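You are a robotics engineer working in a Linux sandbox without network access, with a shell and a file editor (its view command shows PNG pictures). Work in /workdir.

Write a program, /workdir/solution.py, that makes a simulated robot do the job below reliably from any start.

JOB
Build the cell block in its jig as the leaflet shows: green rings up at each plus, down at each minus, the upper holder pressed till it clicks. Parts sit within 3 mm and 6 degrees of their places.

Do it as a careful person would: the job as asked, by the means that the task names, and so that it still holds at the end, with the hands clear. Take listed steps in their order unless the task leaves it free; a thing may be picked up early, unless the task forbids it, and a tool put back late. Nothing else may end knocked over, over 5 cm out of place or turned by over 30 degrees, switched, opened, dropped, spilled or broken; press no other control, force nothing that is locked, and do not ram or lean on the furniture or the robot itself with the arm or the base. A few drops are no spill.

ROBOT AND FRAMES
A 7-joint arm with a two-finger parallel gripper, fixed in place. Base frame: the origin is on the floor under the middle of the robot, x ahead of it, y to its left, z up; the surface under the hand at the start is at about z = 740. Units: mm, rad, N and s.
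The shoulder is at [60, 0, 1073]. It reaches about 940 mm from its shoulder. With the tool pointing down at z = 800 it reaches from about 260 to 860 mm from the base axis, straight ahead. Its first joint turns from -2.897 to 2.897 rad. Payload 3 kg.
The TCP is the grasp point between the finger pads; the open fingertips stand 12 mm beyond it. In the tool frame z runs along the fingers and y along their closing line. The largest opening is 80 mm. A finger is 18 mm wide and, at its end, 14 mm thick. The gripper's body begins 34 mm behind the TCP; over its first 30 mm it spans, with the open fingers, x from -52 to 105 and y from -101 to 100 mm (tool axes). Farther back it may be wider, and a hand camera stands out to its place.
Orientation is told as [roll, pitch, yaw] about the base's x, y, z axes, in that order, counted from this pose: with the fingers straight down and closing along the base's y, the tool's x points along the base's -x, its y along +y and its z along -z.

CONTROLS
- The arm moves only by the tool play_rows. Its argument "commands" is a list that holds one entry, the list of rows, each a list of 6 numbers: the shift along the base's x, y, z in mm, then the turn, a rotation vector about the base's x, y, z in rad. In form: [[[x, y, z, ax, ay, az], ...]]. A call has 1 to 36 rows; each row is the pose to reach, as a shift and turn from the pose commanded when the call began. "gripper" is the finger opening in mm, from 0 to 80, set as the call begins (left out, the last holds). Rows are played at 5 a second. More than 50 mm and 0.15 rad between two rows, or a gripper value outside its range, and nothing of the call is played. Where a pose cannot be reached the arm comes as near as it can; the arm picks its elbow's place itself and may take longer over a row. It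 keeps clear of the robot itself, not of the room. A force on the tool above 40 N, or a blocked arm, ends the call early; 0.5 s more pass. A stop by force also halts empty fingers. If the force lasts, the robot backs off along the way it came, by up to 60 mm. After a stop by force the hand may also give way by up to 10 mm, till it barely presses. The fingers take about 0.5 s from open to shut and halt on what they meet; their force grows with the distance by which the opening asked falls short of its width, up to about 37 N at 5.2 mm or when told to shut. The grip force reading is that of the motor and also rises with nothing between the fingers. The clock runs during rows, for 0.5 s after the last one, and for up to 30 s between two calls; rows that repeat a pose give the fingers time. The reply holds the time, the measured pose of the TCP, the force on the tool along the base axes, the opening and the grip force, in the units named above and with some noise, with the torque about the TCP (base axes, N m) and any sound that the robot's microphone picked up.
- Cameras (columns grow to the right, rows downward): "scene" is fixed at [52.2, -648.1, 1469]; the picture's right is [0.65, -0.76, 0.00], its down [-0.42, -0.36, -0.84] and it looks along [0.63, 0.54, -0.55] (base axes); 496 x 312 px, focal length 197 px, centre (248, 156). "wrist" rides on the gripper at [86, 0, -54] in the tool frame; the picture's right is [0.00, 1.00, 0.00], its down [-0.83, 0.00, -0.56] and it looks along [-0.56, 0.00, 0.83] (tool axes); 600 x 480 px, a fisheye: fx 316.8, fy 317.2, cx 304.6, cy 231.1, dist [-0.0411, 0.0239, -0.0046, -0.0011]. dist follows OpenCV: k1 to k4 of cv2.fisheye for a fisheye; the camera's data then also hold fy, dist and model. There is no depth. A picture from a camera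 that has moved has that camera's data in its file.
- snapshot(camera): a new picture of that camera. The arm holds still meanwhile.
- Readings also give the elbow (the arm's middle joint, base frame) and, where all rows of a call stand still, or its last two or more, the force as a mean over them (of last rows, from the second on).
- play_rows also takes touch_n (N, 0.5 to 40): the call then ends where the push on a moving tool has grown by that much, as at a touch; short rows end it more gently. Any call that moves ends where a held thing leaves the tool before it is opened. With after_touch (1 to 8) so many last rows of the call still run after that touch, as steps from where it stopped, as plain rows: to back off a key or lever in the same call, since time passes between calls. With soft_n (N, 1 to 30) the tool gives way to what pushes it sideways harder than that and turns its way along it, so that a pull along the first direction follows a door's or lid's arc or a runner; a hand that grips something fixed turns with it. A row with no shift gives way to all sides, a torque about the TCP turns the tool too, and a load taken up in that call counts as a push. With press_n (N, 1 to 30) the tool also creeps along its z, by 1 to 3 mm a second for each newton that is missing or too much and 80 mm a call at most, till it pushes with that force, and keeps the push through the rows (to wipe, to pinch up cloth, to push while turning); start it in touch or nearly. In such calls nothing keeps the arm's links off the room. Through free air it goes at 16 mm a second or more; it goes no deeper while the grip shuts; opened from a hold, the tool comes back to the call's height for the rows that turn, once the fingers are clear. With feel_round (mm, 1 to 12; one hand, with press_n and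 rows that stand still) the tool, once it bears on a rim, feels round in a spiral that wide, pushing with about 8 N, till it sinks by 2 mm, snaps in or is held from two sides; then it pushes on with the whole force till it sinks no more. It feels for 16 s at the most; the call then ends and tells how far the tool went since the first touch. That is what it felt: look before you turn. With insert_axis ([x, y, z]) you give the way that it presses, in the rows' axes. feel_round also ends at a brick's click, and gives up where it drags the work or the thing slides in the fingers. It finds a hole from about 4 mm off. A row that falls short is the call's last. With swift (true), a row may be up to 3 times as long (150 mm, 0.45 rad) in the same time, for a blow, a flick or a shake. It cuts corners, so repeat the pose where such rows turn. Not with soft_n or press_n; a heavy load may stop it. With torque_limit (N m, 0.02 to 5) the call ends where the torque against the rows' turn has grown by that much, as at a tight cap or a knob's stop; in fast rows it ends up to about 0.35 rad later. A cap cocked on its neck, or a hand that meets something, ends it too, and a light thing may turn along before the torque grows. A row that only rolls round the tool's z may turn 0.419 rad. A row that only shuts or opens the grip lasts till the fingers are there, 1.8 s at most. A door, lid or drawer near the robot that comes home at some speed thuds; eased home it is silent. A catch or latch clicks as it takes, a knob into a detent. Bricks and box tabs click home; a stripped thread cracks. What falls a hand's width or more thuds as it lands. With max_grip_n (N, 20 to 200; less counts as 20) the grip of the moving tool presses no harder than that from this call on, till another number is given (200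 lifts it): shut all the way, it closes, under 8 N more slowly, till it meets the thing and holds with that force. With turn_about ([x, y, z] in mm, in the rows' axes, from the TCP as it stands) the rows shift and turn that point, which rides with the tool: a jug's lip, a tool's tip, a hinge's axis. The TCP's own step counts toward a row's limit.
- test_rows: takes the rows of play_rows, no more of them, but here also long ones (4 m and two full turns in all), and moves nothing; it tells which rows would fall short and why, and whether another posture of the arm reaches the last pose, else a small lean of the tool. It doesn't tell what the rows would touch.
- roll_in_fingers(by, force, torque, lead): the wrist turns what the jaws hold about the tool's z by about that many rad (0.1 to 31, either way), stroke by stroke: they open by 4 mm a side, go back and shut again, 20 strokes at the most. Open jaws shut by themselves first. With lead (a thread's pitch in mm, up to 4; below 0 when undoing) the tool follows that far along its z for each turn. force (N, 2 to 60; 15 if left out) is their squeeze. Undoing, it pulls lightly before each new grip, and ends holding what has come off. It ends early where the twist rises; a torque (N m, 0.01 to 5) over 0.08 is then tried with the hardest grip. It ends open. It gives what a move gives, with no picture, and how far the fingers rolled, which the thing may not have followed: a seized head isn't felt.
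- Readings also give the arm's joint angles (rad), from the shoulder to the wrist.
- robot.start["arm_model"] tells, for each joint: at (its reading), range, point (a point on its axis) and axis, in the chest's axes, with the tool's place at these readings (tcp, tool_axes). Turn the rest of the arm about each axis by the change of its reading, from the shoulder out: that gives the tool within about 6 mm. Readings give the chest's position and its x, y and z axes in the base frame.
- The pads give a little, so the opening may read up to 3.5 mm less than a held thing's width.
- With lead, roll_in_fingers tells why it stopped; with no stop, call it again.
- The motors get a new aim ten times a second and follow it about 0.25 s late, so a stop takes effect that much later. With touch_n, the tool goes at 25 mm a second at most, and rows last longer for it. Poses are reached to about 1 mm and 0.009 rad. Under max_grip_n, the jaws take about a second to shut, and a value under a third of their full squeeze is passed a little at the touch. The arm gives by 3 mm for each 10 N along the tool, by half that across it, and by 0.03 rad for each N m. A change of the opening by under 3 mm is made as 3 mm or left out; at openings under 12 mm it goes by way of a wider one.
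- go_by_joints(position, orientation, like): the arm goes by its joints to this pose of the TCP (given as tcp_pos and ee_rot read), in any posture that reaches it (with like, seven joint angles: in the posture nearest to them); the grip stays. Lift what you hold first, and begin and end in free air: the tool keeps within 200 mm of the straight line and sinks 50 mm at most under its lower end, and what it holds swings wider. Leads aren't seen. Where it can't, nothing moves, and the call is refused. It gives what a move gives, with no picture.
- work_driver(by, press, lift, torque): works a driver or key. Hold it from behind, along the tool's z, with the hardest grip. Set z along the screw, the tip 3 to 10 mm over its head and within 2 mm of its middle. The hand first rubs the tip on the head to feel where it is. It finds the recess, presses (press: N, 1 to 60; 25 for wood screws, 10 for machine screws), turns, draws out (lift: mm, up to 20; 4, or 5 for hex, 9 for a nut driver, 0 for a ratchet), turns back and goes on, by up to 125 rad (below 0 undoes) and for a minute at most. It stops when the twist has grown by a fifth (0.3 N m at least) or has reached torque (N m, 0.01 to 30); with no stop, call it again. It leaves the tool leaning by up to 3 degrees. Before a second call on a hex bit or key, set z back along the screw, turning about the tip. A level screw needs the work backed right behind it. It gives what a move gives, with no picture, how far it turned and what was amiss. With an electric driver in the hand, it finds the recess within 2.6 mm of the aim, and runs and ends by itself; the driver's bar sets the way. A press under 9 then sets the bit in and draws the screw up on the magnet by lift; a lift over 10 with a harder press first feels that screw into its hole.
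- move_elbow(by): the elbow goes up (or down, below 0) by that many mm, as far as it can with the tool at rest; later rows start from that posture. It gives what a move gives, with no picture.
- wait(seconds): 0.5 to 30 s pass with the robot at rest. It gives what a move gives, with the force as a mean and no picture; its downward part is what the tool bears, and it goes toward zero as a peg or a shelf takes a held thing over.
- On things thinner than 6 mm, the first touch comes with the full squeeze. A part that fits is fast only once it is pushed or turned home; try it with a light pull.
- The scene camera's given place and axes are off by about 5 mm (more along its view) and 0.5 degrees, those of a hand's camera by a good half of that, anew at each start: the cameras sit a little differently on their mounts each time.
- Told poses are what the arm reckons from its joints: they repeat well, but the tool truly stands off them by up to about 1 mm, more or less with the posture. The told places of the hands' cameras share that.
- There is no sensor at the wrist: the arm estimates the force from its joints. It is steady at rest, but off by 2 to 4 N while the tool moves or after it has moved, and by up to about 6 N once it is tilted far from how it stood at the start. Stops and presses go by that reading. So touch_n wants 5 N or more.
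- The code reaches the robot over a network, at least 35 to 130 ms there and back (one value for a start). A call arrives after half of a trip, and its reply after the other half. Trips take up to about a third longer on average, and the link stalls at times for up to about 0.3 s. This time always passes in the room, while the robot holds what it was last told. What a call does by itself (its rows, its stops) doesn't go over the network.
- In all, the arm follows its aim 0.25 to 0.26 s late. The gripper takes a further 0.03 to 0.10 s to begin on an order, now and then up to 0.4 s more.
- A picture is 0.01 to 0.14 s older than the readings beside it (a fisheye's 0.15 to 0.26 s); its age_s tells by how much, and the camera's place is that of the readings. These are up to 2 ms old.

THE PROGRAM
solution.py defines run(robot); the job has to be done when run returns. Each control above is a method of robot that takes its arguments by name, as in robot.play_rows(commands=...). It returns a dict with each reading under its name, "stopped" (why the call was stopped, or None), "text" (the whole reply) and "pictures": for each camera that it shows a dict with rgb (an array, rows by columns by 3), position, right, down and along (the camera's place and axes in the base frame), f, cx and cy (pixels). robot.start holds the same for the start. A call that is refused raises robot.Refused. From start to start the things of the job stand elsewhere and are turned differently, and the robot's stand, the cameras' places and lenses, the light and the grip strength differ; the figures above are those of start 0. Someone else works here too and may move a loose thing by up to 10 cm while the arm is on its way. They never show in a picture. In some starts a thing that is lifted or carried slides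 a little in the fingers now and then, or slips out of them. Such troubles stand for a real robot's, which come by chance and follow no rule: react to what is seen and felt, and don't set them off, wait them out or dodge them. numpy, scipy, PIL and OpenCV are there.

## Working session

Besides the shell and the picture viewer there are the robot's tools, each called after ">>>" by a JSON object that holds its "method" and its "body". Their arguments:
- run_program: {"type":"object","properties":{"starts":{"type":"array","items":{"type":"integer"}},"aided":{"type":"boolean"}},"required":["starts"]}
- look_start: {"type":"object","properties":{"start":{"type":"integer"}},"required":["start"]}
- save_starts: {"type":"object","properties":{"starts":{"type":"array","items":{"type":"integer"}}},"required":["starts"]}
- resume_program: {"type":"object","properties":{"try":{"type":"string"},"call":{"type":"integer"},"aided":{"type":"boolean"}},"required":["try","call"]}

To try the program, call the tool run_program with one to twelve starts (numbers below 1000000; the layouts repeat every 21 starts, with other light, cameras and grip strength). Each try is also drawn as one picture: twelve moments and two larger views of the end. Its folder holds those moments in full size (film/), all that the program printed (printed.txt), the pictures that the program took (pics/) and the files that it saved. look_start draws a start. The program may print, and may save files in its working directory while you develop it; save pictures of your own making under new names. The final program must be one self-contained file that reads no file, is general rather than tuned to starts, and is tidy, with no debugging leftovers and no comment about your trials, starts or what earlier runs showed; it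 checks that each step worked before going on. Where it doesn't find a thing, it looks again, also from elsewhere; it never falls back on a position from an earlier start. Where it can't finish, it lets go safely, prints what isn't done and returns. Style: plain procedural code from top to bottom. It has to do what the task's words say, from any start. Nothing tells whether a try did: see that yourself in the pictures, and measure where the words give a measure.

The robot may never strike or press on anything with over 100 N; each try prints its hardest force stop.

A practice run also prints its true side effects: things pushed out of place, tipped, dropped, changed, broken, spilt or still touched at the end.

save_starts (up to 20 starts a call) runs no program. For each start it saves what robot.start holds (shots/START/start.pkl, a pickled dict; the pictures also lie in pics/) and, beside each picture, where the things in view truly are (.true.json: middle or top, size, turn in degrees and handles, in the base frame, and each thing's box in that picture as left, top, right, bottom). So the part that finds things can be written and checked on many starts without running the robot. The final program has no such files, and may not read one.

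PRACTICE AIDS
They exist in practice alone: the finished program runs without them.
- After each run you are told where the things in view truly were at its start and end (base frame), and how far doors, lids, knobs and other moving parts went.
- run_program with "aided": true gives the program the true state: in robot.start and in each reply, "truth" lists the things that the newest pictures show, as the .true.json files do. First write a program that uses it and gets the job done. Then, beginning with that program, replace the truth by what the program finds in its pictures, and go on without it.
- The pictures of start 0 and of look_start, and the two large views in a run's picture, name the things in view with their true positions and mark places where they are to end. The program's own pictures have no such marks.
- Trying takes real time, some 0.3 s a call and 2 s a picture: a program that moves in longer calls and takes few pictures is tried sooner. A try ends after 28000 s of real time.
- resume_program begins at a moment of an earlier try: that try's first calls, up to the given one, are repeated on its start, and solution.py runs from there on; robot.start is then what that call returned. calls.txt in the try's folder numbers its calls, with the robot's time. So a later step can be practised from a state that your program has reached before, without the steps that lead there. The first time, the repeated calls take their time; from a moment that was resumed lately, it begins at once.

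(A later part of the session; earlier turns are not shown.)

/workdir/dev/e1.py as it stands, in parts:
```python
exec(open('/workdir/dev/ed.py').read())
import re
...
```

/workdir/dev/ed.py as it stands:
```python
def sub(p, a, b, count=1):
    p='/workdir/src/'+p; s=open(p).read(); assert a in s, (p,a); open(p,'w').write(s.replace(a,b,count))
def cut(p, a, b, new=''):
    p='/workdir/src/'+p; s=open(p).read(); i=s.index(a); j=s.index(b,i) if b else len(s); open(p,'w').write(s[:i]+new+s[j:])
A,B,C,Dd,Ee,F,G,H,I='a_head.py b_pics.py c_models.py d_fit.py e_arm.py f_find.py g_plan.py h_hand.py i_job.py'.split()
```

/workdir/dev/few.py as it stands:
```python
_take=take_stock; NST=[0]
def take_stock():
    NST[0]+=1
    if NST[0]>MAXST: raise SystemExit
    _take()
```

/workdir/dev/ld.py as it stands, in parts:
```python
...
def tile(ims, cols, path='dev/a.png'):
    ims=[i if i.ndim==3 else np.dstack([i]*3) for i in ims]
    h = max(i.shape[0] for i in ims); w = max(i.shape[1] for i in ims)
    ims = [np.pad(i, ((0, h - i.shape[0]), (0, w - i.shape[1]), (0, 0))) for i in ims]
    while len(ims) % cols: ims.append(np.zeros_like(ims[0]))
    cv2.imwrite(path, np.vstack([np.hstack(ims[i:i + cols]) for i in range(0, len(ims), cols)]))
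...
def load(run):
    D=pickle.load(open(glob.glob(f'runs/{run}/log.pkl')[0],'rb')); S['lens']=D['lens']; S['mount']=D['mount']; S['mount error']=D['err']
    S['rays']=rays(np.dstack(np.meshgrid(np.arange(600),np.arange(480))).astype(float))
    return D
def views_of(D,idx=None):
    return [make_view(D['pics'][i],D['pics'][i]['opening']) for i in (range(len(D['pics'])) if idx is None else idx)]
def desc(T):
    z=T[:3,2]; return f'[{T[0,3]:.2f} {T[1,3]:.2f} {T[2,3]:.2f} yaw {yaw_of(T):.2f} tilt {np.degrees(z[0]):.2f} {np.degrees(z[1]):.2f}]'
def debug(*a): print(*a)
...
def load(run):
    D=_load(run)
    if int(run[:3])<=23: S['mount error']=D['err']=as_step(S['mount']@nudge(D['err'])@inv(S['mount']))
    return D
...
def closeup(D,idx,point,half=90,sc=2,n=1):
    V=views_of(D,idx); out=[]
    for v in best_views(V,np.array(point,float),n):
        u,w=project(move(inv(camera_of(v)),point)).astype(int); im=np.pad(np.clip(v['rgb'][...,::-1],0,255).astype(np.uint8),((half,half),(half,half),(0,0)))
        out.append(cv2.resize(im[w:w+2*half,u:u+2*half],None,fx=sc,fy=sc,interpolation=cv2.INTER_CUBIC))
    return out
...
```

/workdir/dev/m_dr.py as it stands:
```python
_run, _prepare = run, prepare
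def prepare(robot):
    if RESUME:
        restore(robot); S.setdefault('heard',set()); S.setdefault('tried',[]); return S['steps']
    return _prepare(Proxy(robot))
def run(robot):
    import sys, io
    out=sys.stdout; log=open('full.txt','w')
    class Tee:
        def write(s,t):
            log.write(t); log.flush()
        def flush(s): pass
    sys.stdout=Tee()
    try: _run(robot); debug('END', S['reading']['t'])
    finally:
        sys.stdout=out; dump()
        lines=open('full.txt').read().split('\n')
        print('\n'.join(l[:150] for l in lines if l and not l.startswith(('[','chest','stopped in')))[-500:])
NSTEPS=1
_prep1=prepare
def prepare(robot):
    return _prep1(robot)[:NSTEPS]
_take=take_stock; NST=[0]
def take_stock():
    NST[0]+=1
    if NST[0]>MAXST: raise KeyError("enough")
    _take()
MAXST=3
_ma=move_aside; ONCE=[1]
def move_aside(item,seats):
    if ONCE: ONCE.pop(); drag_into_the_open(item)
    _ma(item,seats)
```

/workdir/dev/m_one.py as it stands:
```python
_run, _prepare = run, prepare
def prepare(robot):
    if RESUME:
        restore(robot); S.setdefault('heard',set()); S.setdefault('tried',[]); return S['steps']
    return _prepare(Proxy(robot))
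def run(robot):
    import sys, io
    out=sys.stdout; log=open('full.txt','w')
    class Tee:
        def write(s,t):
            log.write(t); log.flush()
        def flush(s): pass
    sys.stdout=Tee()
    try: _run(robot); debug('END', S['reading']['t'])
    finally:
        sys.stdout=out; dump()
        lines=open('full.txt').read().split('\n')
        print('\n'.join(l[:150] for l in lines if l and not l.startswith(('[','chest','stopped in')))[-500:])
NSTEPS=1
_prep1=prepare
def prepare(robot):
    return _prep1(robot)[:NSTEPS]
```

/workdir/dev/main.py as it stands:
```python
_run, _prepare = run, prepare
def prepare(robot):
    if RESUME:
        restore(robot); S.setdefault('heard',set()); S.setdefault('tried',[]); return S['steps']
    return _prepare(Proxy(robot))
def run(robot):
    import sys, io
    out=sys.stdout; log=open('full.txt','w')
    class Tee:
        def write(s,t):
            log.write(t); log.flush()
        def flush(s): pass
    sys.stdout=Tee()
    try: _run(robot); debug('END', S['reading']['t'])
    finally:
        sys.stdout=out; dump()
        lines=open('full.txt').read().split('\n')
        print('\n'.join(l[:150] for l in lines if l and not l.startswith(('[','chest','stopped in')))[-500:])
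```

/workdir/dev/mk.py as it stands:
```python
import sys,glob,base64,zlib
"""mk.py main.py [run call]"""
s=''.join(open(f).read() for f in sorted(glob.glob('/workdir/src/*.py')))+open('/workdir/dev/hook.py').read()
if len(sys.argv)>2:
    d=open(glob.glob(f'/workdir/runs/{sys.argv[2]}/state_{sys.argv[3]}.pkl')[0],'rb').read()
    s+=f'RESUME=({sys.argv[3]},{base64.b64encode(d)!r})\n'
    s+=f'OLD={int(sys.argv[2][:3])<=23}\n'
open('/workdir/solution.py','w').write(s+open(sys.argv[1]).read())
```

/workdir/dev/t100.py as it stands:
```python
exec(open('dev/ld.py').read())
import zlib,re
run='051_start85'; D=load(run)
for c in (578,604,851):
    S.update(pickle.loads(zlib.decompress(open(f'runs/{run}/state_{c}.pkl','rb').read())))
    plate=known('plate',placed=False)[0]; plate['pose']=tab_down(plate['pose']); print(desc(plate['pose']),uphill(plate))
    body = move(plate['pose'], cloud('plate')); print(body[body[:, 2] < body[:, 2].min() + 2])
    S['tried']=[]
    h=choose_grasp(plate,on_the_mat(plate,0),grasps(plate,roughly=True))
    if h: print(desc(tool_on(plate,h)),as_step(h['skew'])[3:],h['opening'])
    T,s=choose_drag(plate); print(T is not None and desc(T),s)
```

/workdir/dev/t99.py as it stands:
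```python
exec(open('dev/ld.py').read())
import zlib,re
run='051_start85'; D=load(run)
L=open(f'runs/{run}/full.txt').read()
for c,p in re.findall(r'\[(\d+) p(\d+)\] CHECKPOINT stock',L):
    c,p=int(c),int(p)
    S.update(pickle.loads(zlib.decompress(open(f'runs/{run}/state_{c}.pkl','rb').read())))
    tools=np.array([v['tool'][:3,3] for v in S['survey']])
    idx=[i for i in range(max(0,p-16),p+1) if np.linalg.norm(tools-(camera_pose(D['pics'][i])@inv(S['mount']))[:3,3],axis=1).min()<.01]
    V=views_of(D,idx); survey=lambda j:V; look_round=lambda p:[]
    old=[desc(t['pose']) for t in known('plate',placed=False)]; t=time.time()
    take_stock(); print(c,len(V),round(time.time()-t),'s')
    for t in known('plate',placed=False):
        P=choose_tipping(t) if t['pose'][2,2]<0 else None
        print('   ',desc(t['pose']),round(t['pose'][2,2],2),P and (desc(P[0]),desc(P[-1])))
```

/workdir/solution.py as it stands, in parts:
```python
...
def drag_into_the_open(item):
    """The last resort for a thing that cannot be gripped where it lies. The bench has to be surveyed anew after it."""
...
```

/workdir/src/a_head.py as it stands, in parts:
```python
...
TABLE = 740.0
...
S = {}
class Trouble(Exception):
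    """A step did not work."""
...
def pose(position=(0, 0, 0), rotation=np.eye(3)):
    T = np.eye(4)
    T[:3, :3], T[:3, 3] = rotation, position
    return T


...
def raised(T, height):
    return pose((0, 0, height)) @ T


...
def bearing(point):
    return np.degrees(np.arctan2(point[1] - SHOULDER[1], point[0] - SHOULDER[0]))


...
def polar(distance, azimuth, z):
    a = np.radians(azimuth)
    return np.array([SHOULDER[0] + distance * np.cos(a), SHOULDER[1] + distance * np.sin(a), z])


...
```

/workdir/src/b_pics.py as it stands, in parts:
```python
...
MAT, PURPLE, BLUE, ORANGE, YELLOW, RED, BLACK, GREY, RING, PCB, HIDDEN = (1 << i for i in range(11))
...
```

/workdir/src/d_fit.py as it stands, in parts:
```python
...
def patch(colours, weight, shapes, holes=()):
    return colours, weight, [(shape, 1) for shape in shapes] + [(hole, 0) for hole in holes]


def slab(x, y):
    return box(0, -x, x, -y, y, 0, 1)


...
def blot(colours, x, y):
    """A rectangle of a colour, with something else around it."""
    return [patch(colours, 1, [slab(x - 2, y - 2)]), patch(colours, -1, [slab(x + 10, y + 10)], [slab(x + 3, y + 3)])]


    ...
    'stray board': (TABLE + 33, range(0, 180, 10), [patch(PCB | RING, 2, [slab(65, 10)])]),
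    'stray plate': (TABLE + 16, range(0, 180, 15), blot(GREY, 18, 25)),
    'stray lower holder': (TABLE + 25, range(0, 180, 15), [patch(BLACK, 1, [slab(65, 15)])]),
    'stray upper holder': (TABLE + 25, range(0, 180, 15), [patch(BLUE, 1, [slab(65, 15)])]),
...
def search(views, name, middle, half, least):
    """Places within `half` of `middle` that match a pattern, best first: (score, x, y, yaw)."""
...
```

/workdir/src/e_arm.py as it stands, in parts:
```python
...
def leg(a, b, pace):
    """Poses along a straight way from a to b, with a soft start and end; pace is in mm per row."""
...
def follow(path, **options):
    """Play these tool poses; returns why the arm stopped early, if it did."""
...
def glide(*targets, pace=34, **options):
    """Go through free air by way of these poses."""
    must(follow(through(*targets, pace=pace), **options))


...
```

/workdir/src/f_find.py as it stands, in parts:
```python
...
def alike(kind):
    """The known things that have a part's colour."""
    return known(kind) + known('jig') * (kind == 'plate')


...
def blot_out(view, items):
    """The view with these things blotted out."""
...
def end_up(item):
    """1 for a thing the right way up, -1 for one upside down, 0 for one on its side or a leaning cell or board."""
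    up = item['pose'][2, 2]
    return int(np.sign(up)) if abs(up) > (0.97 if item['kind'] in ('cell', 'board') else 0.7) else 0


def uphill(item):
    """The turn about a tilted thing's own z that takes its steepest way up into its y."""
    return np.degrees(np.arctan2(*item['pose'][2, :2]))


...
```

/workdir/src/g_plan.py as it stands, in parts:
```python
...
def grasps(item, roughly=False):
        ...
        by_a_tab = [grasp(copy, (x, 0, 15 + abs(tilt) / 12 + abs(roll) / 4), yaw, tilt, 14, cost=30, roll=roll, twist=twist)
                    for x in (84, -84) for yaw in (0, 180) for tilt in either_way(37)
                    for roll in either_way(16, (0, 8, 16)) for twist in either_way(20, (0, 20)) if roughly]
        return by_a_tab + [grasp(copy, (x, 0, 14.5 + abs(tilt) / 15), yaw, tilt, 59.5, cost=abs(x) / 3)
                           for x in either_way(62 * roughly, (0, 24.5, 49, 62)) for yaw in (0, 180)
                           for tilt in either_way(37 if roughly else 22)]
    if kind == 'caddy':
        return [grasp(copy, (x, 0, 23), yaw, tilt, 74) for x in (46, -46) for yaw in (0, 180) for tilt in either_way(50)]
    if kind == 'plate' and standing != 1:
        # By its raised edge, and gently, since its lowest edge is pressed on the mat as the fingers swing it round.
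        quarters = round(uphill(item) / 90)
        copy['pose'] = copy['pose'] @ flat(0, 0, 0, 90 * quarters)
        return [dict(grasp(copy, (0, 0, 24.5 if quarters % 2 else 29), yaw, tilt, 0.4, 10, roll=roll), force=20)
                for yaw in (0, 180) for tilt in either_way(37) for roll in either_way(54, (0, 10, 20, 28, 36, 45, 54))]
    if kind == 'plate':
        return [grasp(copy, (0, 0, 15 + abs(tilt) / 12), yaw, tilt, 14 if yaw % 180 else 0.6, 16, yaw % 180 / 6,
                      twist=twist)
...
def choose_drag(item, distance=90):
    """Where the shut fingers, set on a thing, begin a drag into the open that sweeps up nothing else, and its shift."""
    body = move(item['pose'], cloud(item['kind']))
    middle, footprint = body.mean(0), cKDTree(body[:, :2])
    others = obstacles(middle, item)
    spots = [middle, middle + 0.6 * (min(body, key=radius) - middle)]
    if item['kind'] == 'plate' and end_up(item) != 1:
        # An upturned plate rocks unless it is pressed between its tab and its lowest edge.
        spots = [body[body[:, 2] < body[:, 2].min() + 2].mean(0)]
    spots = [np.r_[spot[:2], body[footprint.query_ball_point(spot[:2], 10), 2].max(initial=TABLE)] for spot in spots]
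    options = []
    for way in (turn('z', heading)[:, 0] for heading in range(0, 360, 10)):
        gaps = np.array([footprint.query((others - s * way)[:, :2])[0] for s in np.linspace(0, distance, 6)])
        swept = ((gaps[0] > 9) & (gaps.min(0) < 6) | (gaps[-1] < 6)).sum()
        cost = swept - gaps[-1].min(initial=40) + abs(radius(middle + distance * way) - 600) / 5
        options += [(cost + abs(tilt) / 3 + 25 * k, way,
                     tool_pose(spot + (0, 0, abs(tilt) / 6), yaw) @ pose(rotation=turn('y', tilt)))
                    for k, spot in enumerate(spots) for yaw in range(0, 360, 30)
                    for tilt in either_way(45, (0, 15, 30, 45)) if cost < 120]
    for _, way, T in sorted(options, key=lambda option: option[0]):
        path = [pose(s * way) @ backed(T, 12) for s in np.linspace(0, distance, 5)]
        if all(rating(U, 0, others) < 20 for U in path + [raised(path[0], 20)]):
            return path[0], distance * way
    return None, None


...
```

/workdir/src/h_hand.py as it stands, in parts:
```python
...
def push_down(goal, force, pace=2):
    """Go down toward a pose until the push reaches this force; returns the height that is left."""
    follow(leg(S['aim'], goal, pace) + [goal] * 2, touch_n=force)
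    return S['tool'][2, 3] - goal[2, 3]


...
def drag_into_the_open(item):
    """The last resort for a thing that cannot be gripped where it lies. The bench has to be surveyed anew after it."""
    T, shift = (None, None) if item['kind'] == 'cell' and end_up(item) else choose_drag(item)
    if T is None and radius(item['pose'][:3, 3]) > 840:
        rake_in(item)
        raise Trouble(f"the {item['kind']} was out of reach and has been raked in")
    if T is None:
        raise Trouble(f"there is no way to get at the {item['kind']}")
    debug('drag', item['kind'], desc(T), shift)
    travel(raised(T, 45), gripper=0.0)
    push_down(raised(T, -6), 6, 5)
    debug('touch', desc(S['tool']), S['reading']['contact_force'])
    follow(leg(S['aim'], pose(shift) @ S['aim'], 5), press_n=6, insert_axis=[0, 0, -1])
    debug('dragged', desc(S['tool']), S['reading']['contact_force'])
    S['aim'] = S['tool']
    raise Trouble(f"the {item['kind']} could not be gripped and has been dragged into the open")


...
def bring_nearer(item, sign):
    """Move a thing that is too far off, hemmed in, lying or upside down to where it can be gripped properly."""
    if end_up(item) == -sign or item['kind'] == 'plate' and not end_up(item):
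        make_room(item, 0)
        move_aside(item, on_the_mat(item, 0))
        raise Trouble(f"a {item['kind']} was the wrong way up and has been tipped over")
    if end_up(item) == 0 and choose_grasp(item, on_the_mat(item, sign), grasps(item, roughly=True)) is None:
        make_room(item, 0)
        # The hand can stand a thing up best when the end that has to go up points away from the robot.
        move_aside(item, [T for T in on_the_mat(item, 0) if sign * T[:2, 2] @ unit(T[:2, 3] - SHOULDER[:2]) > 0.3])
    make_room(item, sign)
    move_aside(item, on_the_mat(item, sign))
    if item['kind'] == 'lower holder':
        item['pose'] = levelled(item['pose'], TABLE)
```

>>> {"method": "resume_program", "body": {"try": "051_start85", "call": 743}}

```text
start 85: the program ran to its end; ended at 1607 s after 61 calls; force stops 1, the hardest at 40 N; side effects: none; picture: runs/056_start85/film.png
truly, at the start (base frame, mm): black lower holder middle [731.0, 200.0, 776.0], turned -85.0 degrees; green sensing board middle [556.0, 574.0, 781.0], turned 15.0 degrees; banded cell middle [931.0, -108.0, 775.0], turned 36.0 degrees; banded cell middle [722.0, -215.0, 781.0], turned -13.0 degrees; banded cell middle [778.0, -249.0, 781.0], turned 128.0 degrees; banded cell middle [733.0, -260.0, 781.0], turned 81.0 degrees; banded cell middle [802.0, -103.0, 775.0], turned 37.0 degrees; banded cell middle [582.0, 285.0, 775.0], turned 17.0 degrees; banded cell middle [712.0, -170.0, 781.0], turned -107.0 degrees; banded cell middle [725.0, 333.0, 781.0], turned -166.0 degrees; banded cell middle [698.0, 485.0, 775.0], turned 104.0 degrees; banded cell middle [502.0, 427.0, 775.0], turned -50.0 degrees; banded cell middle [677.0, 377.0, 781.0], turned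 53.0 degrees; banded cell middle [721.0, 425.0, 781.0], turned 6.0 degrees; tabbed nickel plate middle [472.0, -247.0, 750.0], turned 132.0 degrees; tabbed nickel plate middle [540.0, -350.0, 750.0], turned 101.0 degrees
truly, at the end (base frame, mm): black lower holder middle [595.0, 99.0, 786.0], turned -90.0 degrees; banded cell middle [578.0, 62.0, 787.0], turned -26.0 degrees; banded cell middle [578.0, 87.0, 787.0], turned 125.0 degrees; banded cell middle [578.0, 38.0, 787.0], turned -3.0 degrees; banded cell middle [613.0, 38.0, 788.0], turned -139.0 degrees; tabbed nickel plate middle [595.0, 100.0, 835.0], turned -89.0 degrees; tabbed nickel plate middle [596.0, 51.0, 835.0], turned 90.0 degrees; tabbed nickel plate middle [596.0, 149.0, 835.0], turned -90.0 degrees; blue upper holder middle [596.0, 99.0, 821.0], turned -90.0 degrees; leaflet middle [944.0, 162.0, 873.0], turned -102.0 degrees; yellow cell caddy middle [745.0, -210.0, 752.0], turned -76.0 degrees; yellow cell caddy middle [700.0, 378.0, 752.0], turned -88.0 degrees
nickel plate 3: no plate was found
The cell block is built.
```

```bash
cd /workdir && cut -c1-200 runs/056_start85/full.txt | head -70
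```

```text
[743 p-1] CHECKPOINT 
[743 p-1] STEP nickel plate 3
[745 p0] base [ 0.03 -0.02  0.39  0.    0.    0.01] 0.99
nickel plate 3: no plate was found
[766 p9] CHECKPOINT stock
[766 p9] STEP nickel plate 3
[768 p10] base [ 0.05 -0.03  0.12  0.    0.   -0.  ] 1.0
[768 p10] PART plate [750.58  78.28 740.08] [-62.91 -12.46  -6.38] [-0.    0.   16.17]
[770 p11] locate plate [-0.11 -0.04  0.46] 0.94
[772 p12] locate plate [-0.07 -0.19 -0.34] 0.89
[772 p12] locate plate [0.04 0.08 0.06] 0.9
[779 p12] pick plate [ 0.27 -0.4  -0.55 -0.    0.08 -0.  ] width 0.8 44.1
[783 p13] grip [-0.16  0.16 -0.3   0.01 -1.07 -0.01] [0.91, 0.94, 0.88, 0.88, -0.12, -0.12, -0.12, 0.88, 0.88, 0.83, -0.12]
[783 p13] base [ 0.17 -0.03 -0.56  0.    0.    0.09] 0.86
[789 p13] settled [-0.09 -0.22  0.45  0.12  0.25 -0.31] [1.1, 0.2, -1.1]
[790 p13] down [-0.19 -0.11 -1.79  0.07  0.25 -0.25] [0.9, 0.3, 0.5]
[792 p14] grip [-0.07  0.03 -0.    0.07  0.01  0.08] [1.0, 0.94, 0.88, 0.83, -0.12, -0.12, -0.12, 0.88, 0.88, 0.88, -0.12]
[792 p14] base [ 0.04  0.04 -0.5   0.    0.    0.06] 0.8
[796 p14] settled [ 0.04 -0.01 -0.25  0.1   0.03  0.17] [0.6, -0.1, -0.1]
[797 p14] down [-0.23  0.19 -1.42  0.22 -0.14  0.17] [-1.1, -0.5, 5.3]
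[801 p15] placed [0.2  0.73 0.73] [ 0.   0.  -0.2] 0.94
The cell block is built.
[804 p15] END 1607.4
```

```bash
cd /workdir && (cat dev/m_one.py dev/few.py; echo MAXST=3; cat <<'E'
_ma=move_aside; ONCE=[1]
def move_aside(item,seats):
    if ONCE: ONCE.pop(); drag_into_the_open(item)
    _ma(item,seats)
E
) | sed 's/raise SystemExit/raise KeyError("enough")/' > dev/m_dr.py; python dev/mk.py dev/m_dr.py 051_start85 604; grep -c tip_over solution.py; ls runs | tail -3
```

```text
0
054_start85
055_start85
056_start85
```

>>> {"method": "resume_program", "body": {"try": "051_start85", "call": 604}}

```text
start 85: the program crashed; ended at 1520 s after 141 calls; force stops 1, the hardest at 40 N; side effects: none; picture: runs/057_start85/film.png
truly, at the start (base frame, mm): black lower holder middle [731.0, 200.0, 776.0], turned -85.0 degrees; green sensing board middle [556.0, 574.0, 781.0], turned 15.0 degrees; banded cell middle [931.0, -108.0, 775.0], turned 36.0 degrees; banded cell middle [722.0, -215.0, 781.0], turned -13.0 degrees; banded cell middle [778.0, -249.0, 781.0], turned 128.0 degrees; banded cell middle [733.0, -260.0, 781.0], turned 81.0 degrees; banded cell middle [802.0, -103.0, 775.0], turned 37.0 degrees; banded cell middle [582.0, 285.0, 775.0], turned 17.0 degrees; banded cell middle [712.0, -170.0, 781.0], turned -107.0 degrees; banded cell middle [725.0, 333.0, 781.0], turned -166.0 degrees; banded cell middle [698.0, 485.0, 775.0], turned 104.0 degrees; banded cell middle [502.0, 427.0, 775.0], turned -50.0 degrees; banded cell middle [677.0, 377.0, 781.0], turned 53.0 degrees; banded cell middle [721.0, 425.0, 781.0], turned 6.0 degrees; tabbed nickel plate middle [472.0, -247.0, 750.0], turned 132.0 degrees; tabbed nickel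 plate middle [540.0, -350.0, 750.0], turned 101.0 degrees
truly, at the end (base frame, mm): black lower holder middle [595.0, 99.0, 786.0], turned -90.0 degrees; green sensing board middle [596.0, 100.0, 785.0], turned 90.0 degrees; banded cell middle [578.0, 62.0, 787.0], turned -26.0 degrees; banded cell middle [613.0, 63.0, 787.0], turned -29.0 degrees; banded cell middle [578.0, 87.0, 787.0], turned 125.0 degrees; banded cell middle [578.0, 112.0, 787.0], turned -12.0 degrees; banded cell middle [578.0, 38.0, 787.0], turned -3.0 degrees; banded cell middle [613.0, 38.0, 788.0], turned -139.0 degrees; banded cell middle [578.0, 161.0, 787.0], turned -94.0 degrees; banded cell middle [578.0, 136.0, 787.0], turned 113.0 degrees; tabbed nickel plate middle [595.0, 100.0, 835.0], turned -90.0 degrees; tabbed nickel plate middle [539.0, -296.0, 750.0], turned 180.0 degrees; tabbed nickel plate middle [596.0, 149.0, 835.0], turned -90.0 degrees; blue upper holder middle [596.0, 99.0, 821.0], turned -90.0 degrees; yellow cell caddy middle [745.0, -210.0, 752.0], turned -76.0 degrees
nickel plate 3: the plate could not be gripped and has been dragged into the open
nickel plate 3: no plate was found
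nickel plate 3: the plate slipped out of the fingers
nickel plate 3: a plate was the wrong way up and has been tipped over
Traceback (most recent call last):
  File "solution.py", line 1865, in run
    try: _run(robot); debug('END', S['reading']['t'])
         ~~~~^^^^^^^
  File "solution.py", line 1805, in run
    do_step(*steps[0])
    ~~~~~~~^^^^^^^^^^^
  File "solution.py", line 1785, in do_step
    take_stock()
    ~~~~~~~~~~^^
  File "solution.py", line 1877, in take_stock
    if NST[0]>MAXST: raise KeyError("enough")
                     ^^^^^^^^^^^^^^^^^^^^^^^^
KeyError: 'enough'
```

```bash
cd /workdir && cut -c1-200 runs/$(ls runs | tail -1)/full.txt | head -50
```

```text
[604 p-1] CHECKPOINT 
[604 p-1] STEP nickel plate 3
[606 p0] base [0.2  0.14 0.17 0.   0.   0.05] 0.99
[606 p0] drag plate [398.46 9.26 766.39 yaw 180.00 tilt 0.00 0.00] [ 77.94 -45.     0.  ]
[608 p0] touch [398.60 9.00 770.80 yaw -179.89 tilt -0.11 -0.06] [0.7, -0.1, 0.5]
[609 p0] >> stopped in row 12: the force on the tool passed its limit at {} [443.1, -16.7, 753.8]
[609 p0] dragged [443.10 -16.70 753.80 yaw -179.89 tilt 0.00 -0.06] [-0.3, 0.0, 0.0]
nickel plate 3: the plate could not be gripped and has been dragged into the open
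[636 p12] stray [246.58 308.06 765.  ] plate [241.79 279.27 739.73 yaw -0.27 tilt 7.15 0.24] [0.32, 0.31, 0.3, 0.32, 0.31, 0.31]
[639 p12] straight [0.806, -0.197, 0.04, 2.431, 0.009, 0.908, -0.005] [-0.03  0.18  0.2 ]
[645 p15] stray [ 252.58 -319.94  765.  ] plate [219.37 -263.78 788.80 yaw 90.11 tilt 6.70 0.16] [0.18, 0.17, 0.2, 0.18, 0.17, 0.2]
[651 p18] placed [0. 0. 0.] [0. 0. 0.] 0.0
[651 p18] stray [596.65  50.77 832.37] plate [559.04 32.96 820.24 yaw -92.54 tilt 16.10 -52.75] [0.39, 0.54, 0.39, 0.37, 0.41, 0.0]
[651 p18] stray [595.43  99.89 833.67] plate [570.65 110.27 860.01 yaw 114.34 tilt 51.83 18.91] [0.22, 0.42, 0.0, 0.16, 0.38, 0.0]
[651 p18] stray [595.6  159.89 833.67] plate [561.44 167.01 859.70 yaw 140.12 tilt 48.11 20.34] [0.0, 0.0, 0.0, 0.0, 0.0, 0.0]
[651 p18] stray [595.27  39.89 833.67] plate [559.23 30.81 822.37 yaw -92.12 tilt 13.43 -50.84] [0.39, 0.4, 0.0, 0.39, 0.36, 0.0]
[651 p18] CHECKPOINT stock
[651 p18] STEP nickel plate 3
[653 p18] straight [0.117, -0.199, -0.003, 2.435, -0.002, 0.904, -0.002] [-0.12 -0.09 -0.1 ]
[655 p19] base [-0.06 -0.3   0.31  0.    0.   -0.03] 0.99
nickel plate 3: no plate was found
[682 p31] stray [386.57   2.25 765.  ] plate [388.59 2.62 755.75 yaw -58.47 tilt -27.80 -17.40] [0.43, 0.96, 0.47, 0.43, 0.93, 0.46]
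[682 p31] CHECKPOINT stock
[682 p31] STEP nickel plate 3
[684 p32] base [-0.02  0.25  0.16  0.    0.    0.01] 0.99
[684 p32] nearer plate [388.59   2.62 755.75] [-54.67  28.26  -3.91] [33.38 -0.   13.49] [ 537.88 -291.95  764.69]
[687 p33] locate plate [-0.12 -0.71  1.43] 0.94
[689 p34] locate plate [-0.3   0.33 -0.4 ] 0.9
[689 p34] locate plate [ 0.24  0.03 -0.18] 0.92
[692 p34] pick plate [-0.   -0.08 -0.07 -0.17  0.15 -0.25] width 8.0 21.2
[693 p34] >> stopped in row 6: the held thing left the tool; the commande {} [368.1, -10.4, 798.5]
nickel plate 3: the plate slipped out of the fingers
[714 p43] propped plate [381.19 2.18 753.39 yaw 31.47 tilt 26.83 16.16] 0.4576271186440678 0.711864406779661
[720 p46] stray [386.57  -1.83 765.  ] plate [380.61 -2.97 756.21 yaw 121.37 tilt -27.98 -17.24] [0.51, 0.95, 0.94, 0.47, 0.93, 0.93]
[720 p46] CHECKPOINT stock
[720 p46] STEP nickel plate 3
[722 p46] straight [0.026, -0.195, 0.0, 2.431, 0.002, 0.909, -0.002] [ 0.06 -0.04 -0.2 ]
[724 p47] base [-0.11 -0.01  0.16  0.    0.   -0.01] 0.99
[724 p47] nearer plate [380.61  -2.97 756.21] [125.12  28.34  -3.84] [-33.38   0.    13.49] [ 537.95 -291.84  764.59]
[726 p48] locate plate [ 0.46 -1.01  1.36] 0.94
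[728 p49] locate plate [ 0.29 -0.12 -0.65] 0.89
[728 p49] locate plate [-0.21  0.8  -0.47] 0.96
[731 p49] pick plate [0.29 0.24 0.12 0.16 0.12 0.15] width 7.5 24.0
[740 p49] landed [-1.18 -0.34 -1.04  0.05  0.04  0.07] [1.7, -2.3, 2.9]
nickel plate 3: a plate was the wrong way up and has been tipped over
```

```bash
cd /workdir && cat > dev/t101.py <<'E'
exec(open('dev/ld.py').read())
import zlib
run='057_start85'; D=load(run)
S.update(pickle.loads(zlib.decompress(open(f'runs/{run}/state_651.pkl','rb').read())))
V=views_of(D,range(1,10))
masked=[blot_out(v,alike('plate')) for v in V]
print([tuple(np.round(x,2).tolist()) for x in np.array(search(masked,'stray plate',polar(600,bearing(S['jig']['pose'][:3,3])-8,0),640,0.15))[:10]])
tile(sum([closeup(D,range(1,10),p,100,2,2) for p in ([246,308,755],[252,-320,755],[388,2,755])],[]),3)
E
python dev/t101.py
```

```text
[(0.71, 1160.58, 52.06, 90.0), (0.7, 1196.58, 500.06, 30.0), (0.65, 1150.58, 480.06, 15.0), (0.56, 246.58, 308.06, 60.0), (0.55, 252.58, -319.94, 0.0), (0.53, 898.58, -547.94, 165.0), (0.52, 1004.58, 458.06, 0.0), (0.5, 884.58, -585.94, 165.0), (0.47, 1112.58, 124.06, 135.0), (0.46, 822.58, -11.94, 60.0)]
```

View /workdir/dev/a.png

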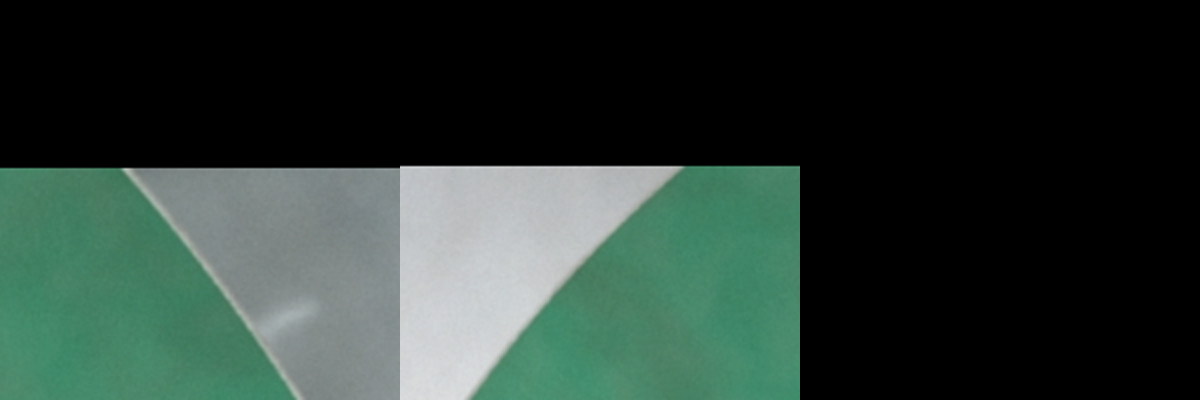

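```bash
cd /workdir && cat > /tmp/e.py <<'E'
exec(open('/workdir/dev/ed.py').read())
sub(Dd,"""    'stray plate': (TABLE + 16, range(0, 180, 15), blot(GREY, 18, 25)),""",
"""    'stray plate': (TABLE + 16, range(0, 180, 15),
                    [patch(GREY, 1, [slab(16, 23)]), patch(GREY, -1.8, [slab(31, 38)], [slab(24, 31)])]),""")
cut(G,"    if item['kind'] == 'plate' and end_up(item) != 1:\n        # An upturned","    spots = [np.r_","")
sub(G,"""        options += [(cost + abs(tilt) / 3 + 25 * k, way,""","""        if item['kind'] == 'plate' and end_up(item) != 1:
            # The fingers would slide off an upturned plate, so they are set on the mat behind it and push it along.
            spots = [np.r_[(middle - 50 * way)[:2], TABLE + 2]]
        options += [(cost + abs(tilt) / 3 + 25 * k, way,""")
E
python /tmp/e.py; python dev/t100.py | grep -v '^ \[\|^\[\['; sed -i 's/P=choose_tipping.*/P=None/' dev/t99.py; python dev/t99.py 2>&1 | cut -c1-150;  python dev/mk.py dev/m_dr.py 051_start85 604
```

```text
[383.57 -18.62 757.77 yaw 121.08 tilt -22.51 36.99] 90.15945280142437
[375.29 -4.88 776.29 yaw -156.08 tilt 2.86 -31.65] [-9.7   0.   -2.42] 15.4
[335.62 0.07 754.00 yaw 180.00 tilt 0.00 0.00] [ 84.57 -30.78   0.  ]
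[388.80 4.26 756.59 yaw -59.68 tilt -28.56 -15.79] -1.694107379116119
[368.36 -8.01 773.10 yaw 127.97 tilt 3.89 28.11] [33.38 -0.   13.49] 28.4
[344.32 28.55 754.00 yaw 180.00 tilt 0.00 0.00] [ 77.94 -45.     0.  ]
[789.22 73.94 756.21 yaw 72.24 tilt 31.18 -9.25] 1.5041524748599033
[804.55 120.59 756.09 yaw 180.00 tilt 14.83 0.00] [-30.78 -84.57   0.  ]
428 9 8 s
    [471.81 -245.27 740.82 yaw 132.16 tilt 0.00 0.00] 1.0 None
    [587.12 -207.72 739.87 yaw 146.80 tilt 0.00 0.00] 1.0 None
    [553.89 -166.97 740.66 yaw 16.23 tilt 0.00 0.00] 1.0 None
stray [388.34 -17.8  765.  ] plate [383.73 -18.34 757.78 yaw -58.32 tilt -23.08 36.78] [0.92, 0.92, 0.92, 0.86, 0.86, 0.86]
488 9 10 s
    [472.29 -245.56 740.14 yaw 132.03 tilt 0.00 0.00] 1.0 None
    [383.73 -18.34 757.78 yaw -58.32 tilt -23.08 36.78] -0.65 None
stray [250.35 312.03 765.  ] plate [252.96 306.33 819.32 yaw -178.61 tilt 10.57 -4.22] [0.42, 0.45, 0.42, 0.42, 0.45, 0.42]
stray [ 256.35 -311.97  765.  ] plate [280.75 -282.18 850.07 yaw -11.95 tilt 21.09 14.38] [0.0, 0.56, 0.0, 0.0, 0.54, 0.0]
555 9 12 s
propped plate [383.57 -18.62 757.77 yaw 121.08 tilt 22.51 -36.99] 0.4262295081967213 0.8913043478260869
578 9 9 s
    [383.57 -18.62 757.77 yaw 121.08 tilt -22.51 36.99] -0.65 None
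stray [392.35   6.07 765.  ] plate [388.80 4.27 756.57 yaw -59.69 tilt -28.56 -15.78] [0.94, 0.96, 0.96, 0.94, 0.96, 0.96]
604 9 11 s
    [388.80 4.27 756.57 yaw -59.69 tilt -28.56 -15.78] -0.82 None
stray [ 254.36 -314.16  765.  ] plate [281.33 -277.17 804.55 yaw 152.71 tilt -31.80 -18.17] [0.0, 0.0, 0.0, 0.0, 0.0, 0.0]
stray [246.36 305.84 765.  ] plate [253.08 303.79 827.89 yaw 10.91 tilt 12.40 -54.91] [0.26, 0.34, 0.45, 0.25, 0.32, 0.39]
641 9 14 s
stray [384.33   0.43 765.  ] plate [384.58 0.58 756.63 yaw -60.60 tilt -28.60 -15.75] [0.95, 0.95, 0.95, 0.91, 0.91, 0.91]
664 9 12 s
    [384.58 0.58 756.63 yaw -60.60 tilt -28.60 -15.75] -0.82 None
705 9 9 s
    [538.73 -278.95 740.32 yaw -0.34 tilt 0.00 0.00] 1.0 None
stray [782.35  76.1  765.  ] plate [790.90 78.63 750.71 yaw 167.69 tilt -29.25 13.52] [0.52, 0.52, 0.52, 0.51, 0.51, 0.51]
stray [ 254.35 -317.9   765.  ] plate [283.48 -274.55 816.01 yaw 153.41 tilt -28.08 -20.92] [0.0, 0.0, 0.0, 0.0, 0.0, 0.0]
743 9 13 s
stray [782.35  76.1  765.  ] plate [791.38 73.95 755.73 yaw 75.49 tilt -32.02 7.49] [0.77, 0.77, 0.77, 0.77, 0.77, 0.77]
769 9 11 s
    [791.38 73.95 755.73 yaw 75.49 tilt 32.02 -7.49] -0.82 None
stray [780.31  76.8  765.  ] plate [790.24 73.45 755.21 yaw 73.50 tilt -31.54 8.19] [0.78, 0.78, 0.78, 0.78, 0.78, 0.78]
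797 9 12 s
    [790.24 73.45 755.21 yaw 73.50 tilt 31.54 -8.19] -0.82 None
stray [780.35  76.08 765.  ] plate [788.42 77.94 750.94 yaw 164.21 tilt -28.07 14.77] [0.53, 0.53, 0.53, 0.54, 0.53, 0.52]
stray [ 254.35 -309.92  765.  ] plate [265.58 -282.70 802.00 yaw 168.49 tilt 21.39 13.44] [0.54, 0.52, 0.56, 0.0, 0.5, 0.52]
823 9 14 s
stray [780.34  76.27 765.  ] plate [789.45 73.88 755.86 yaw -107.83 tilt -31.12 9.34] [0.83, 0.83, 0.83, 0.83, 0.83, 0.83]
851 9 11 s
    [789.45 73.88 755.86 yaw -107.83 tilt 31.12 -9.34] -0.82 None
```

>>> {"method": "resume_program", "body": {"try": "051_start85", "call": 604}}

```text
start 85: the program ran to its end; ended at 1527 s after 153 calls; force stops 2, the hardest at 40 N; side effects: none; picture: runs/058_start85/film.png
truly, at the start (base frame, mm): black lower holder middle [731.0, 200.0, 776.0], turned -85.0 degrees; green sensing board middle [556.0, 574.0, 781.0], turned 15.0 degrees; banded cell middle [931.0, -108.0, 775.0], turned 36.0 degrees; banded cell middle [722.0, -215.0, 781.0], turned -13.0 degrees; banded cell middle [778.0, -249.0, 781.0], turned 128.0 degrees; banded cell middle [733.0, -260.0, 781.0], turned 81.0 degrees; banded cell middle [802.0, -103.0, 775.0], turned 37.0 degrees; banded cell middle [582.0, 285.0, 775.0], turned 17.0 degrees; banded cell middle [712.0, -170.0, 781.0], turned -107.0 degrees; banded cell middle [725.0, 333.0, 781.0], turned -166.0 degrees; banded cell middle [698.0, 485.0, 775.0], turned 104.0 degrees; banded cell middle [502.0, 427.0, 775.0], turned -50.0 degrees; banded cell middle [677.0, 377.0, 781.0], turned 53.0 degrees; banded cell middle [721.0, 425.0, 781.0], turned 6.0 degrees; tabbed nickel plate middle [472.0, -247.0, 750.0], turned 132.0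 degrees; tabbed nickel plate middle [540.0, -350.0, 750.0], turned 101.0 degrees
truly, at the end (base frame, mm): black lower holder middle [595.0, 99.0, 786.0], turned -90.0 degrees; banded cell middle [578.0, 62.0, 787.0], turned -26.0 degrees; banded cell middle [578.0, 87.0, 787.0], turned 125.0 degrees; banded cell middle [578.0, 38.0, 787.0], turned -3.0 degrees; banded cell middle [613.0, 38.0, 788.0], turned -139.0 degrees; tabbed nickel plate middle [595.0, 100.0, 835.0], turned -89.0 degrees; tabbed nickel plate middle [596.0, 51.0, 835.0], turned 90.0 degrees; tabbed nickel plate middle [596.0, 149.0, 835.0], turned -90.0 degrees; blue upper holder middle [596.0, 99.0, 821.0], turned -90.0 degrees; leaflet middle [944.0, 162.0, 873.0], turned -102.0 degrees; yellow cell caddy middle [745.0, -210.0, 752.0], turned -76.0 degrees; yellow cell caddy middle [700.0, 378.0, 752.0], turned -88.0 degrees
nickel plate 3: the plate could not be gripped and has been dragged into the open
nickel plate 3: no plate was found
nickel plate 3: a plate was the wrong way up and has been tipped over
The cell block is built.
```

```bash
cd /workdir && cut -c1-200 runs/$(ls runs | tail -1)/full.txt | head -50
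```

```text
[604 p-1] CHECKPOINT 
[604 p-1] STEP nickel plate 3
[606 p0] base [0.26 0.15 0.17 0.   0.   0.07] 0.99
[606 p0] drag plate [344.32 28.55 754.00 yaw 180.00 tilt 0.00 0.00] [ 77.94 -45.     0.  ]
[608 p0] >> stopped in row 11: the force on the tool passed its limit at {} [343.8, 28.1, 752.2]
[608 p0] touch [343.80 28.10 752.20 yaw 179.89 tilt -0.00 -0.06] [-0.3, -0.1, -0.5]
[609 p0] >> stopped in row 3: the force on the tool passed its limit at  {} [346.9, 26.5, 752.6]
[609 p0] dragged [346.90 26.50 752.60 yaw 179.89 tilt -0.00 -0.06] [-0.2, -0.9, -0.8]
nickel plate 3: the plate could not be gripped and has been dragged into the open
[614 p0] straight [0.119, -0.195, -0.028, 2.433, -0.002, 0.906, -0.002] [-0.05 -0.01 -0.4 ]
[638 p12] stray [ 254.36 -316.33  765.  ] plate [221.10 -261.10 785.19 yaw 89.92 tilt 5.72 -0.31] [0.18, 0.2, 0.2, 0.18, 0.2, 0.19]
[641 p12] straight [-0.677, -0.199, 0.058, 2.433, 0.016, 0.904, -0.012] [0.68 0.35 0.2 ]
[647 p15] stray [248.36 305.67 765.  ] plate [241.76 277.36 738.06 yaw -0.20 tilt 2.37 1.61] [0.32, 0.32, 0.32, 0.32, 0.32, 0.32]
[654 p18] placed [0. 0. 0.] [ 0.  0. -0.] 0.0
[654 p18] stray [596.66  50.72 832.37] plate [559.87 33.81 835.94 yaw -90.65 tilt 1.30 -53.43] [0.24, 0.36, 0.25, 0.27, 0.32, 0.37]
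[654 p18] stray [595.42  99.73 833.7 ] plate [572.82 103.21 888.98 yaw 137.54 tilt 42.09 29.05] [0.27, 0.37, 0.0, 0.17, 0.32, 0.25]
[654 p18] stray [595.58 159.73 833.7 ] plate [561.43 166.85 859.72 yaw 140.12 tilt 48.11 20.34] [0.0, 0.0, 0.0, 0.0, 0.0, 0.0]
[654 p18] stray [595.25  39.73 833.7 ] plate [559.77 32.83 831.43 yaw 91.90 tilt 7.54 -52.32] [0.25, 0.33, 0.15, 0.16, 0.35, 0.27]
[654 p18] CHECKPOINT stock
[654 p18] STEP nickel plate 3
[656 p19] base [-0.27  0.04  0.14  0.    0.   -0.05] 0.99
nickel plate 3: no plate was found
[683 p31] stray [388.35   4.06 765.  ] plate [388.67 4.57 755.76 yaw 120.21 tilt -28.30 -16.67] [0.44, 0.95, 0.61, 0.43, 0.93, 0.55]
[683 p31] CHECKPOINT stock
[683 p31] STEP nickel plate 3
[685 p32] base [ 0.15 -0.03  0.31  0.    0.   -0.01] 0.99
[685 p32] nearer plate [388.67   4.57 755.76] [-54.61  34.86   0.38] [31.18  0.   18.  ] [ 537.89 -291.93  764.6 ]
[688 p33] locate plate [-0.09 -1.16  1.88] 0.86
[690 p34] locate plate [-0.38  0.54 -0.73] 0.9
[690 p34] locate plate [ 0.38  0.07 -0.32] 0.91
[696 p34] pick plate [-0.01 -0.09  0.65  0.15 -0.06 -0.19] width 8.0 30.0
[705 p34] landed [-0.44  0.47  0.34  0.24 -0.06  0.24] [0.6, 1.4, 3.7]
nickel plate 3: a plate was the wrong way up and has been tipped over
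[728 p43] CHECKPOINT stock
[728 p43] STEP nickel plate 3
[730 p44] base [-0.18 -0.14  0.28  0.    0.    0.05] 0.99
[730 p44] PART plate [ 537.66 -277.07  740.18] [0.29 0.   0.  ] [-0.  0. 15.]
[732 p45] locate plate [ 0.51 -0.78  0.64] 0.96
[734 p46] locate plate [-0.13 -0.06 -0.56] 0.92
[734 p46] locate plate [ 0.1   0.03 -0.07] 0.93
[741 p46] pick plate [-0.26  0.07  0.1   0.4   0.06 -0.06] width 0.8 43.7
[744 p47] grip [-0.11  0.09 -0.   -0.09  0.03  0.18] [0.95, 0.89, 0.83, 0.83, 0.83, -0.12, -0.12, 0.78, 0.83, 0.83, 0.83]
[744 p47] base [ 0.3   0.01 -0.13  0.    0.    0.06] 0.91
[749 p47] settled [-0.04  0.04 -0.16 -0.09 -0.08  0.22] [1.2, 0.8, -0.2]
[750 p47] down [-0.14  0.14 -0.46 -0.09  0.09  0.22] [1.0, 0.7, 2.8]
[754 p48] placed [0.47 0.16 1.28] [ 0.    0.   -0.02] 0.88
The cell block is built.
[757 p48] END 1527.4
```

```bash
cd /workdir && cat > /tmp/e.py <<'E'
exec(open('/workdir/dev/ed.py').read())
sub(F,'''def uphill(item):''','''def upturned_plate(item):
    return item['kind'] == 'plate' and end_up(item) != 1


def uphill(item):''')
sub(G,"    if kind == 'plate' and standing != 1:","    if upturned_plate(item):")
sub(G,"""        if item['kind'] == 'plate' and end_up(item) != 1:
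            # The fingers would slide off an upturned plate, so they are set on the mat behind it and push it along.
            spots = [np.r_[(middle - 50 * way)[:2], TABLE + 2]]""","""        if upturned_plate(item):
            # The fingers would slide off its slope, so they come down behind it and push it along.
            spots = [np.r_[(middle - 50 * way)[:2], TABLE + 4]]""")
sub(H,"    if item['kind'] == 'plate' and end_up(item) != 1:","    if upturned_plate(item):")
sub(H,"    if end_up(item) == -sign or item['kind'] == 'plate' and not end_up(item):","    if end_up(item) == -sign or upturned_plate(item):")
cut(H,"    push_down(raised(T, -6), 6, 5)\n","    raise Trouble(f\"the {item['kind']} could not be gripped","""    if upturned_plate(item):
        glide(T, pose(shift) @ T, pace=5, touch_n=12)
    else:
        push_down(raised(T, -6), 6, 5)
        follow(leg(S['aim'], pose(shift) @ S['aim'], 5), press_n=6, insert_axis=[0, 0, -1])
        S['aim'] = S['tool']
    debug('dragged', desc(S['tool']), S['reading']['contact_force'])
""")
E
python /tmp/e.py; python dev/mk.py dev/m_dr.py 051_start85 604
```

```text
(no output)
```

>>> {"method": "resume_program", "body": {"try": "051_start85", "call": 604}}

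```text
start 85: the program ran to its end; ended at 1413 s after 103 calls; force stops 0; side effects: none; picture: runs/059_start85/film.png
truly, at the start (base frame, mm): black lower holder middle [731.0, 200.0, 776.0], turned -85.0 degrees; green sensing board middle [556.0, 574.0, 781.0], turned 15.0 degrees; banded cell middle [931.0, -108.0, 775.0], turned 36.0 degrees; banded cell middle [722.0, -215.0, 781.0], turned -13.0 degrees; banded cell middle [778.0, -249.0, 781.0], turned 128.0 degrees; banded cell middle [733.0, -260.0, 781.0], turned 81.0 degrees; banded cell middle [802.0, -103.0, 775.0], turned 37.0 degrees; banded cell middle [582.0, 285.0, 775.0], turned 17.0 degrees; banded cell middle [712.0, -170.0, 781.0], turned -107.0 degrees; banded cell middle [725.0, 333.0, 781.0], turned -166.0 degrees; banded cell middle [698.0, 485.0, 775.0], turned 104.0 degrees; banded cell middle [502.0, 427.0, 775.0], turned -50.0 degrees; banded cell middle [677.0, 377.0, 781.0], turned 53.0 degrees; banded cell middle [721.0, 425.0, 781.0], turned 6.0 degrees; tabbed nickel plate middle [472.0, -247.0, 750.0], turned 132.0 degrees; tabbed nickel plate middle [540.0, -350.0, 750.0], turned 101.0 degrees
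truly, at the end (base frame, mm): black lower holder middle [595.0, 99.0, 786.0], turned -90.0 degrees; banded cell middle [578.0, 62.0, 787.0], turned -26.0 degrees; banded cell middle [578.0, 87.0, 787.0], turned 125.0 degrees; banded cell middle [578.0, 38.0, 787.0], turned -3.0 degrees; banded cell middle [613.0, 38.0, 788.0], turned -139.0 degrees; tabbed nickel plate middle [595.0, 100.0, 835.0], turned -89.0 degrees; tabbed nickel plate middle [597.0, 51.0, 835.0], turned 90.0 degrees; tabbed nickel plate middle [596.0, 149.0, 835.0], turned -90.0 degrees; blue upper holder middle [596.0, 99.0, 821.0], turned -90.0 degrees; leaflet middle [944.0, 162.0, 873.0], turned -102.0 degrees; yellow cell caddy middle [745.0, -210.0, 752.0], turned -76.0 degrees; yellow cell caddy middle [700.0, 378.0, 752.0], turned -88.0 degrees
nickel plate 3: the plate could not be gripped and has been dragged into the open
nickel plate 3: a plate was the wrong way up and has been tipped over
The cell block is built.
```

```bash
cd /workdir && cut -c1-200 runs/$(ls runs | tail -1)/full.txt | head -30
```

```text
[604 p-1] CHECKPOINT 
[604 p-1] STEP nickel plate 3
[606 p0] base [0.2  0.14 0.17 0.   0.   0.05] 0.99
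[606 p0] drag plate [344.32 28.55 756.00 yaw 180.00 tilt 0.00 0.00] [ 77.94 -45.     0.  ]
[608 p0] dragged [421.70 -16.80 755.50 yaw 179.89 tilt -0.11 0.11] [-0.2, 0.4, -1.2]
nickel plate 3: the plate could not be gripped and has been dragged into the open
[613 p0] straight [-0.091, -0.197, 0.044, 2.431, 0.016, 0.909, -0.012] [-0.03  0.17  0.3 ]
[637 p12] stray [454.36 -18.16 765.  ] plate [455.40 -16.65 756.17 yaw 132.76 tilt -23.89 -22.74] [0.7, 0.94, 0.93, 0.63, 0.91, 0.92]
[637 p12] CHECKPOINT stock
[637 p12] STEP nickel plate 3
[639 p13] base [-0.1  -0.23  0.29  0.    0.    0.01] 0.99
[639 p13] nearer plate [455.4  -16.65 756.17] [-43.74  28.11  -9.81] [27.17  0.    6.77] [ 537.83 -292.02  764.83]
[641 p14] locate plate [-0.32 -0.87  1.31] 0.94
[643 p15] locate plate [ 0.09  0.4  -0.82] 0.92
[643 p15] locate plate [ 0.15  0.03 -0.11] 0.94
[649 p15] pick plate [-0.34  0.07  0.3   0.17  0.01  0.01] width 6.2 17.7
[658 p15] landed [-0.22  0.36 -0.03  0.13  0.08  0.07] [0.6, 1.4, 4.7]
nickel plate 3: a plate was the wrong way up and has been tipped over
[681 p24] CHECKPOINT stock
[681 p24] STEP nickel plate 3
[683 p25] base [ 0.06  0.12  0.26  0.    0.   -0.  ] 0.99
[683 p25] PART plate [ 541.77 -303.59  740.29] [6.04 0.   0.  ] [-0.  0. 15.]
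[685 p26] locate plate [ 0.81 -0.93  0.7 ] 0.96
[687 p27] locate plate [-0.15  0.22 -0.56] 0.94
[687 p27] locate plate [ 0.12 -0.08 -0.06] 0.96
[690 p27] pick plate [ 0.24  0.01 -0.22  0.    0.   -0.31] width 0.8 43.8
[693 p28] grip [ 0.43  0.16  0.   -0.   -0.14  0.08] [1.0, 0.94, 0.88, 0.88, 0.73, -0.12, -0.12, 0.88, 0.88, 0.88, 0.88]
[693 p28] base [ 0.11 -0.15 -0.01  0.    0.    0.04] 0.98
[699 p28] settled [ 0.48 -0.37  0.08 -0.    0.15 -0.07] [0.8, -0.4, -0.3]
[700 p28] down [ 0.28 -0.47 -0.82 -0.    0.03 -0.07] [-0.5, -0.8, 5.6]
```

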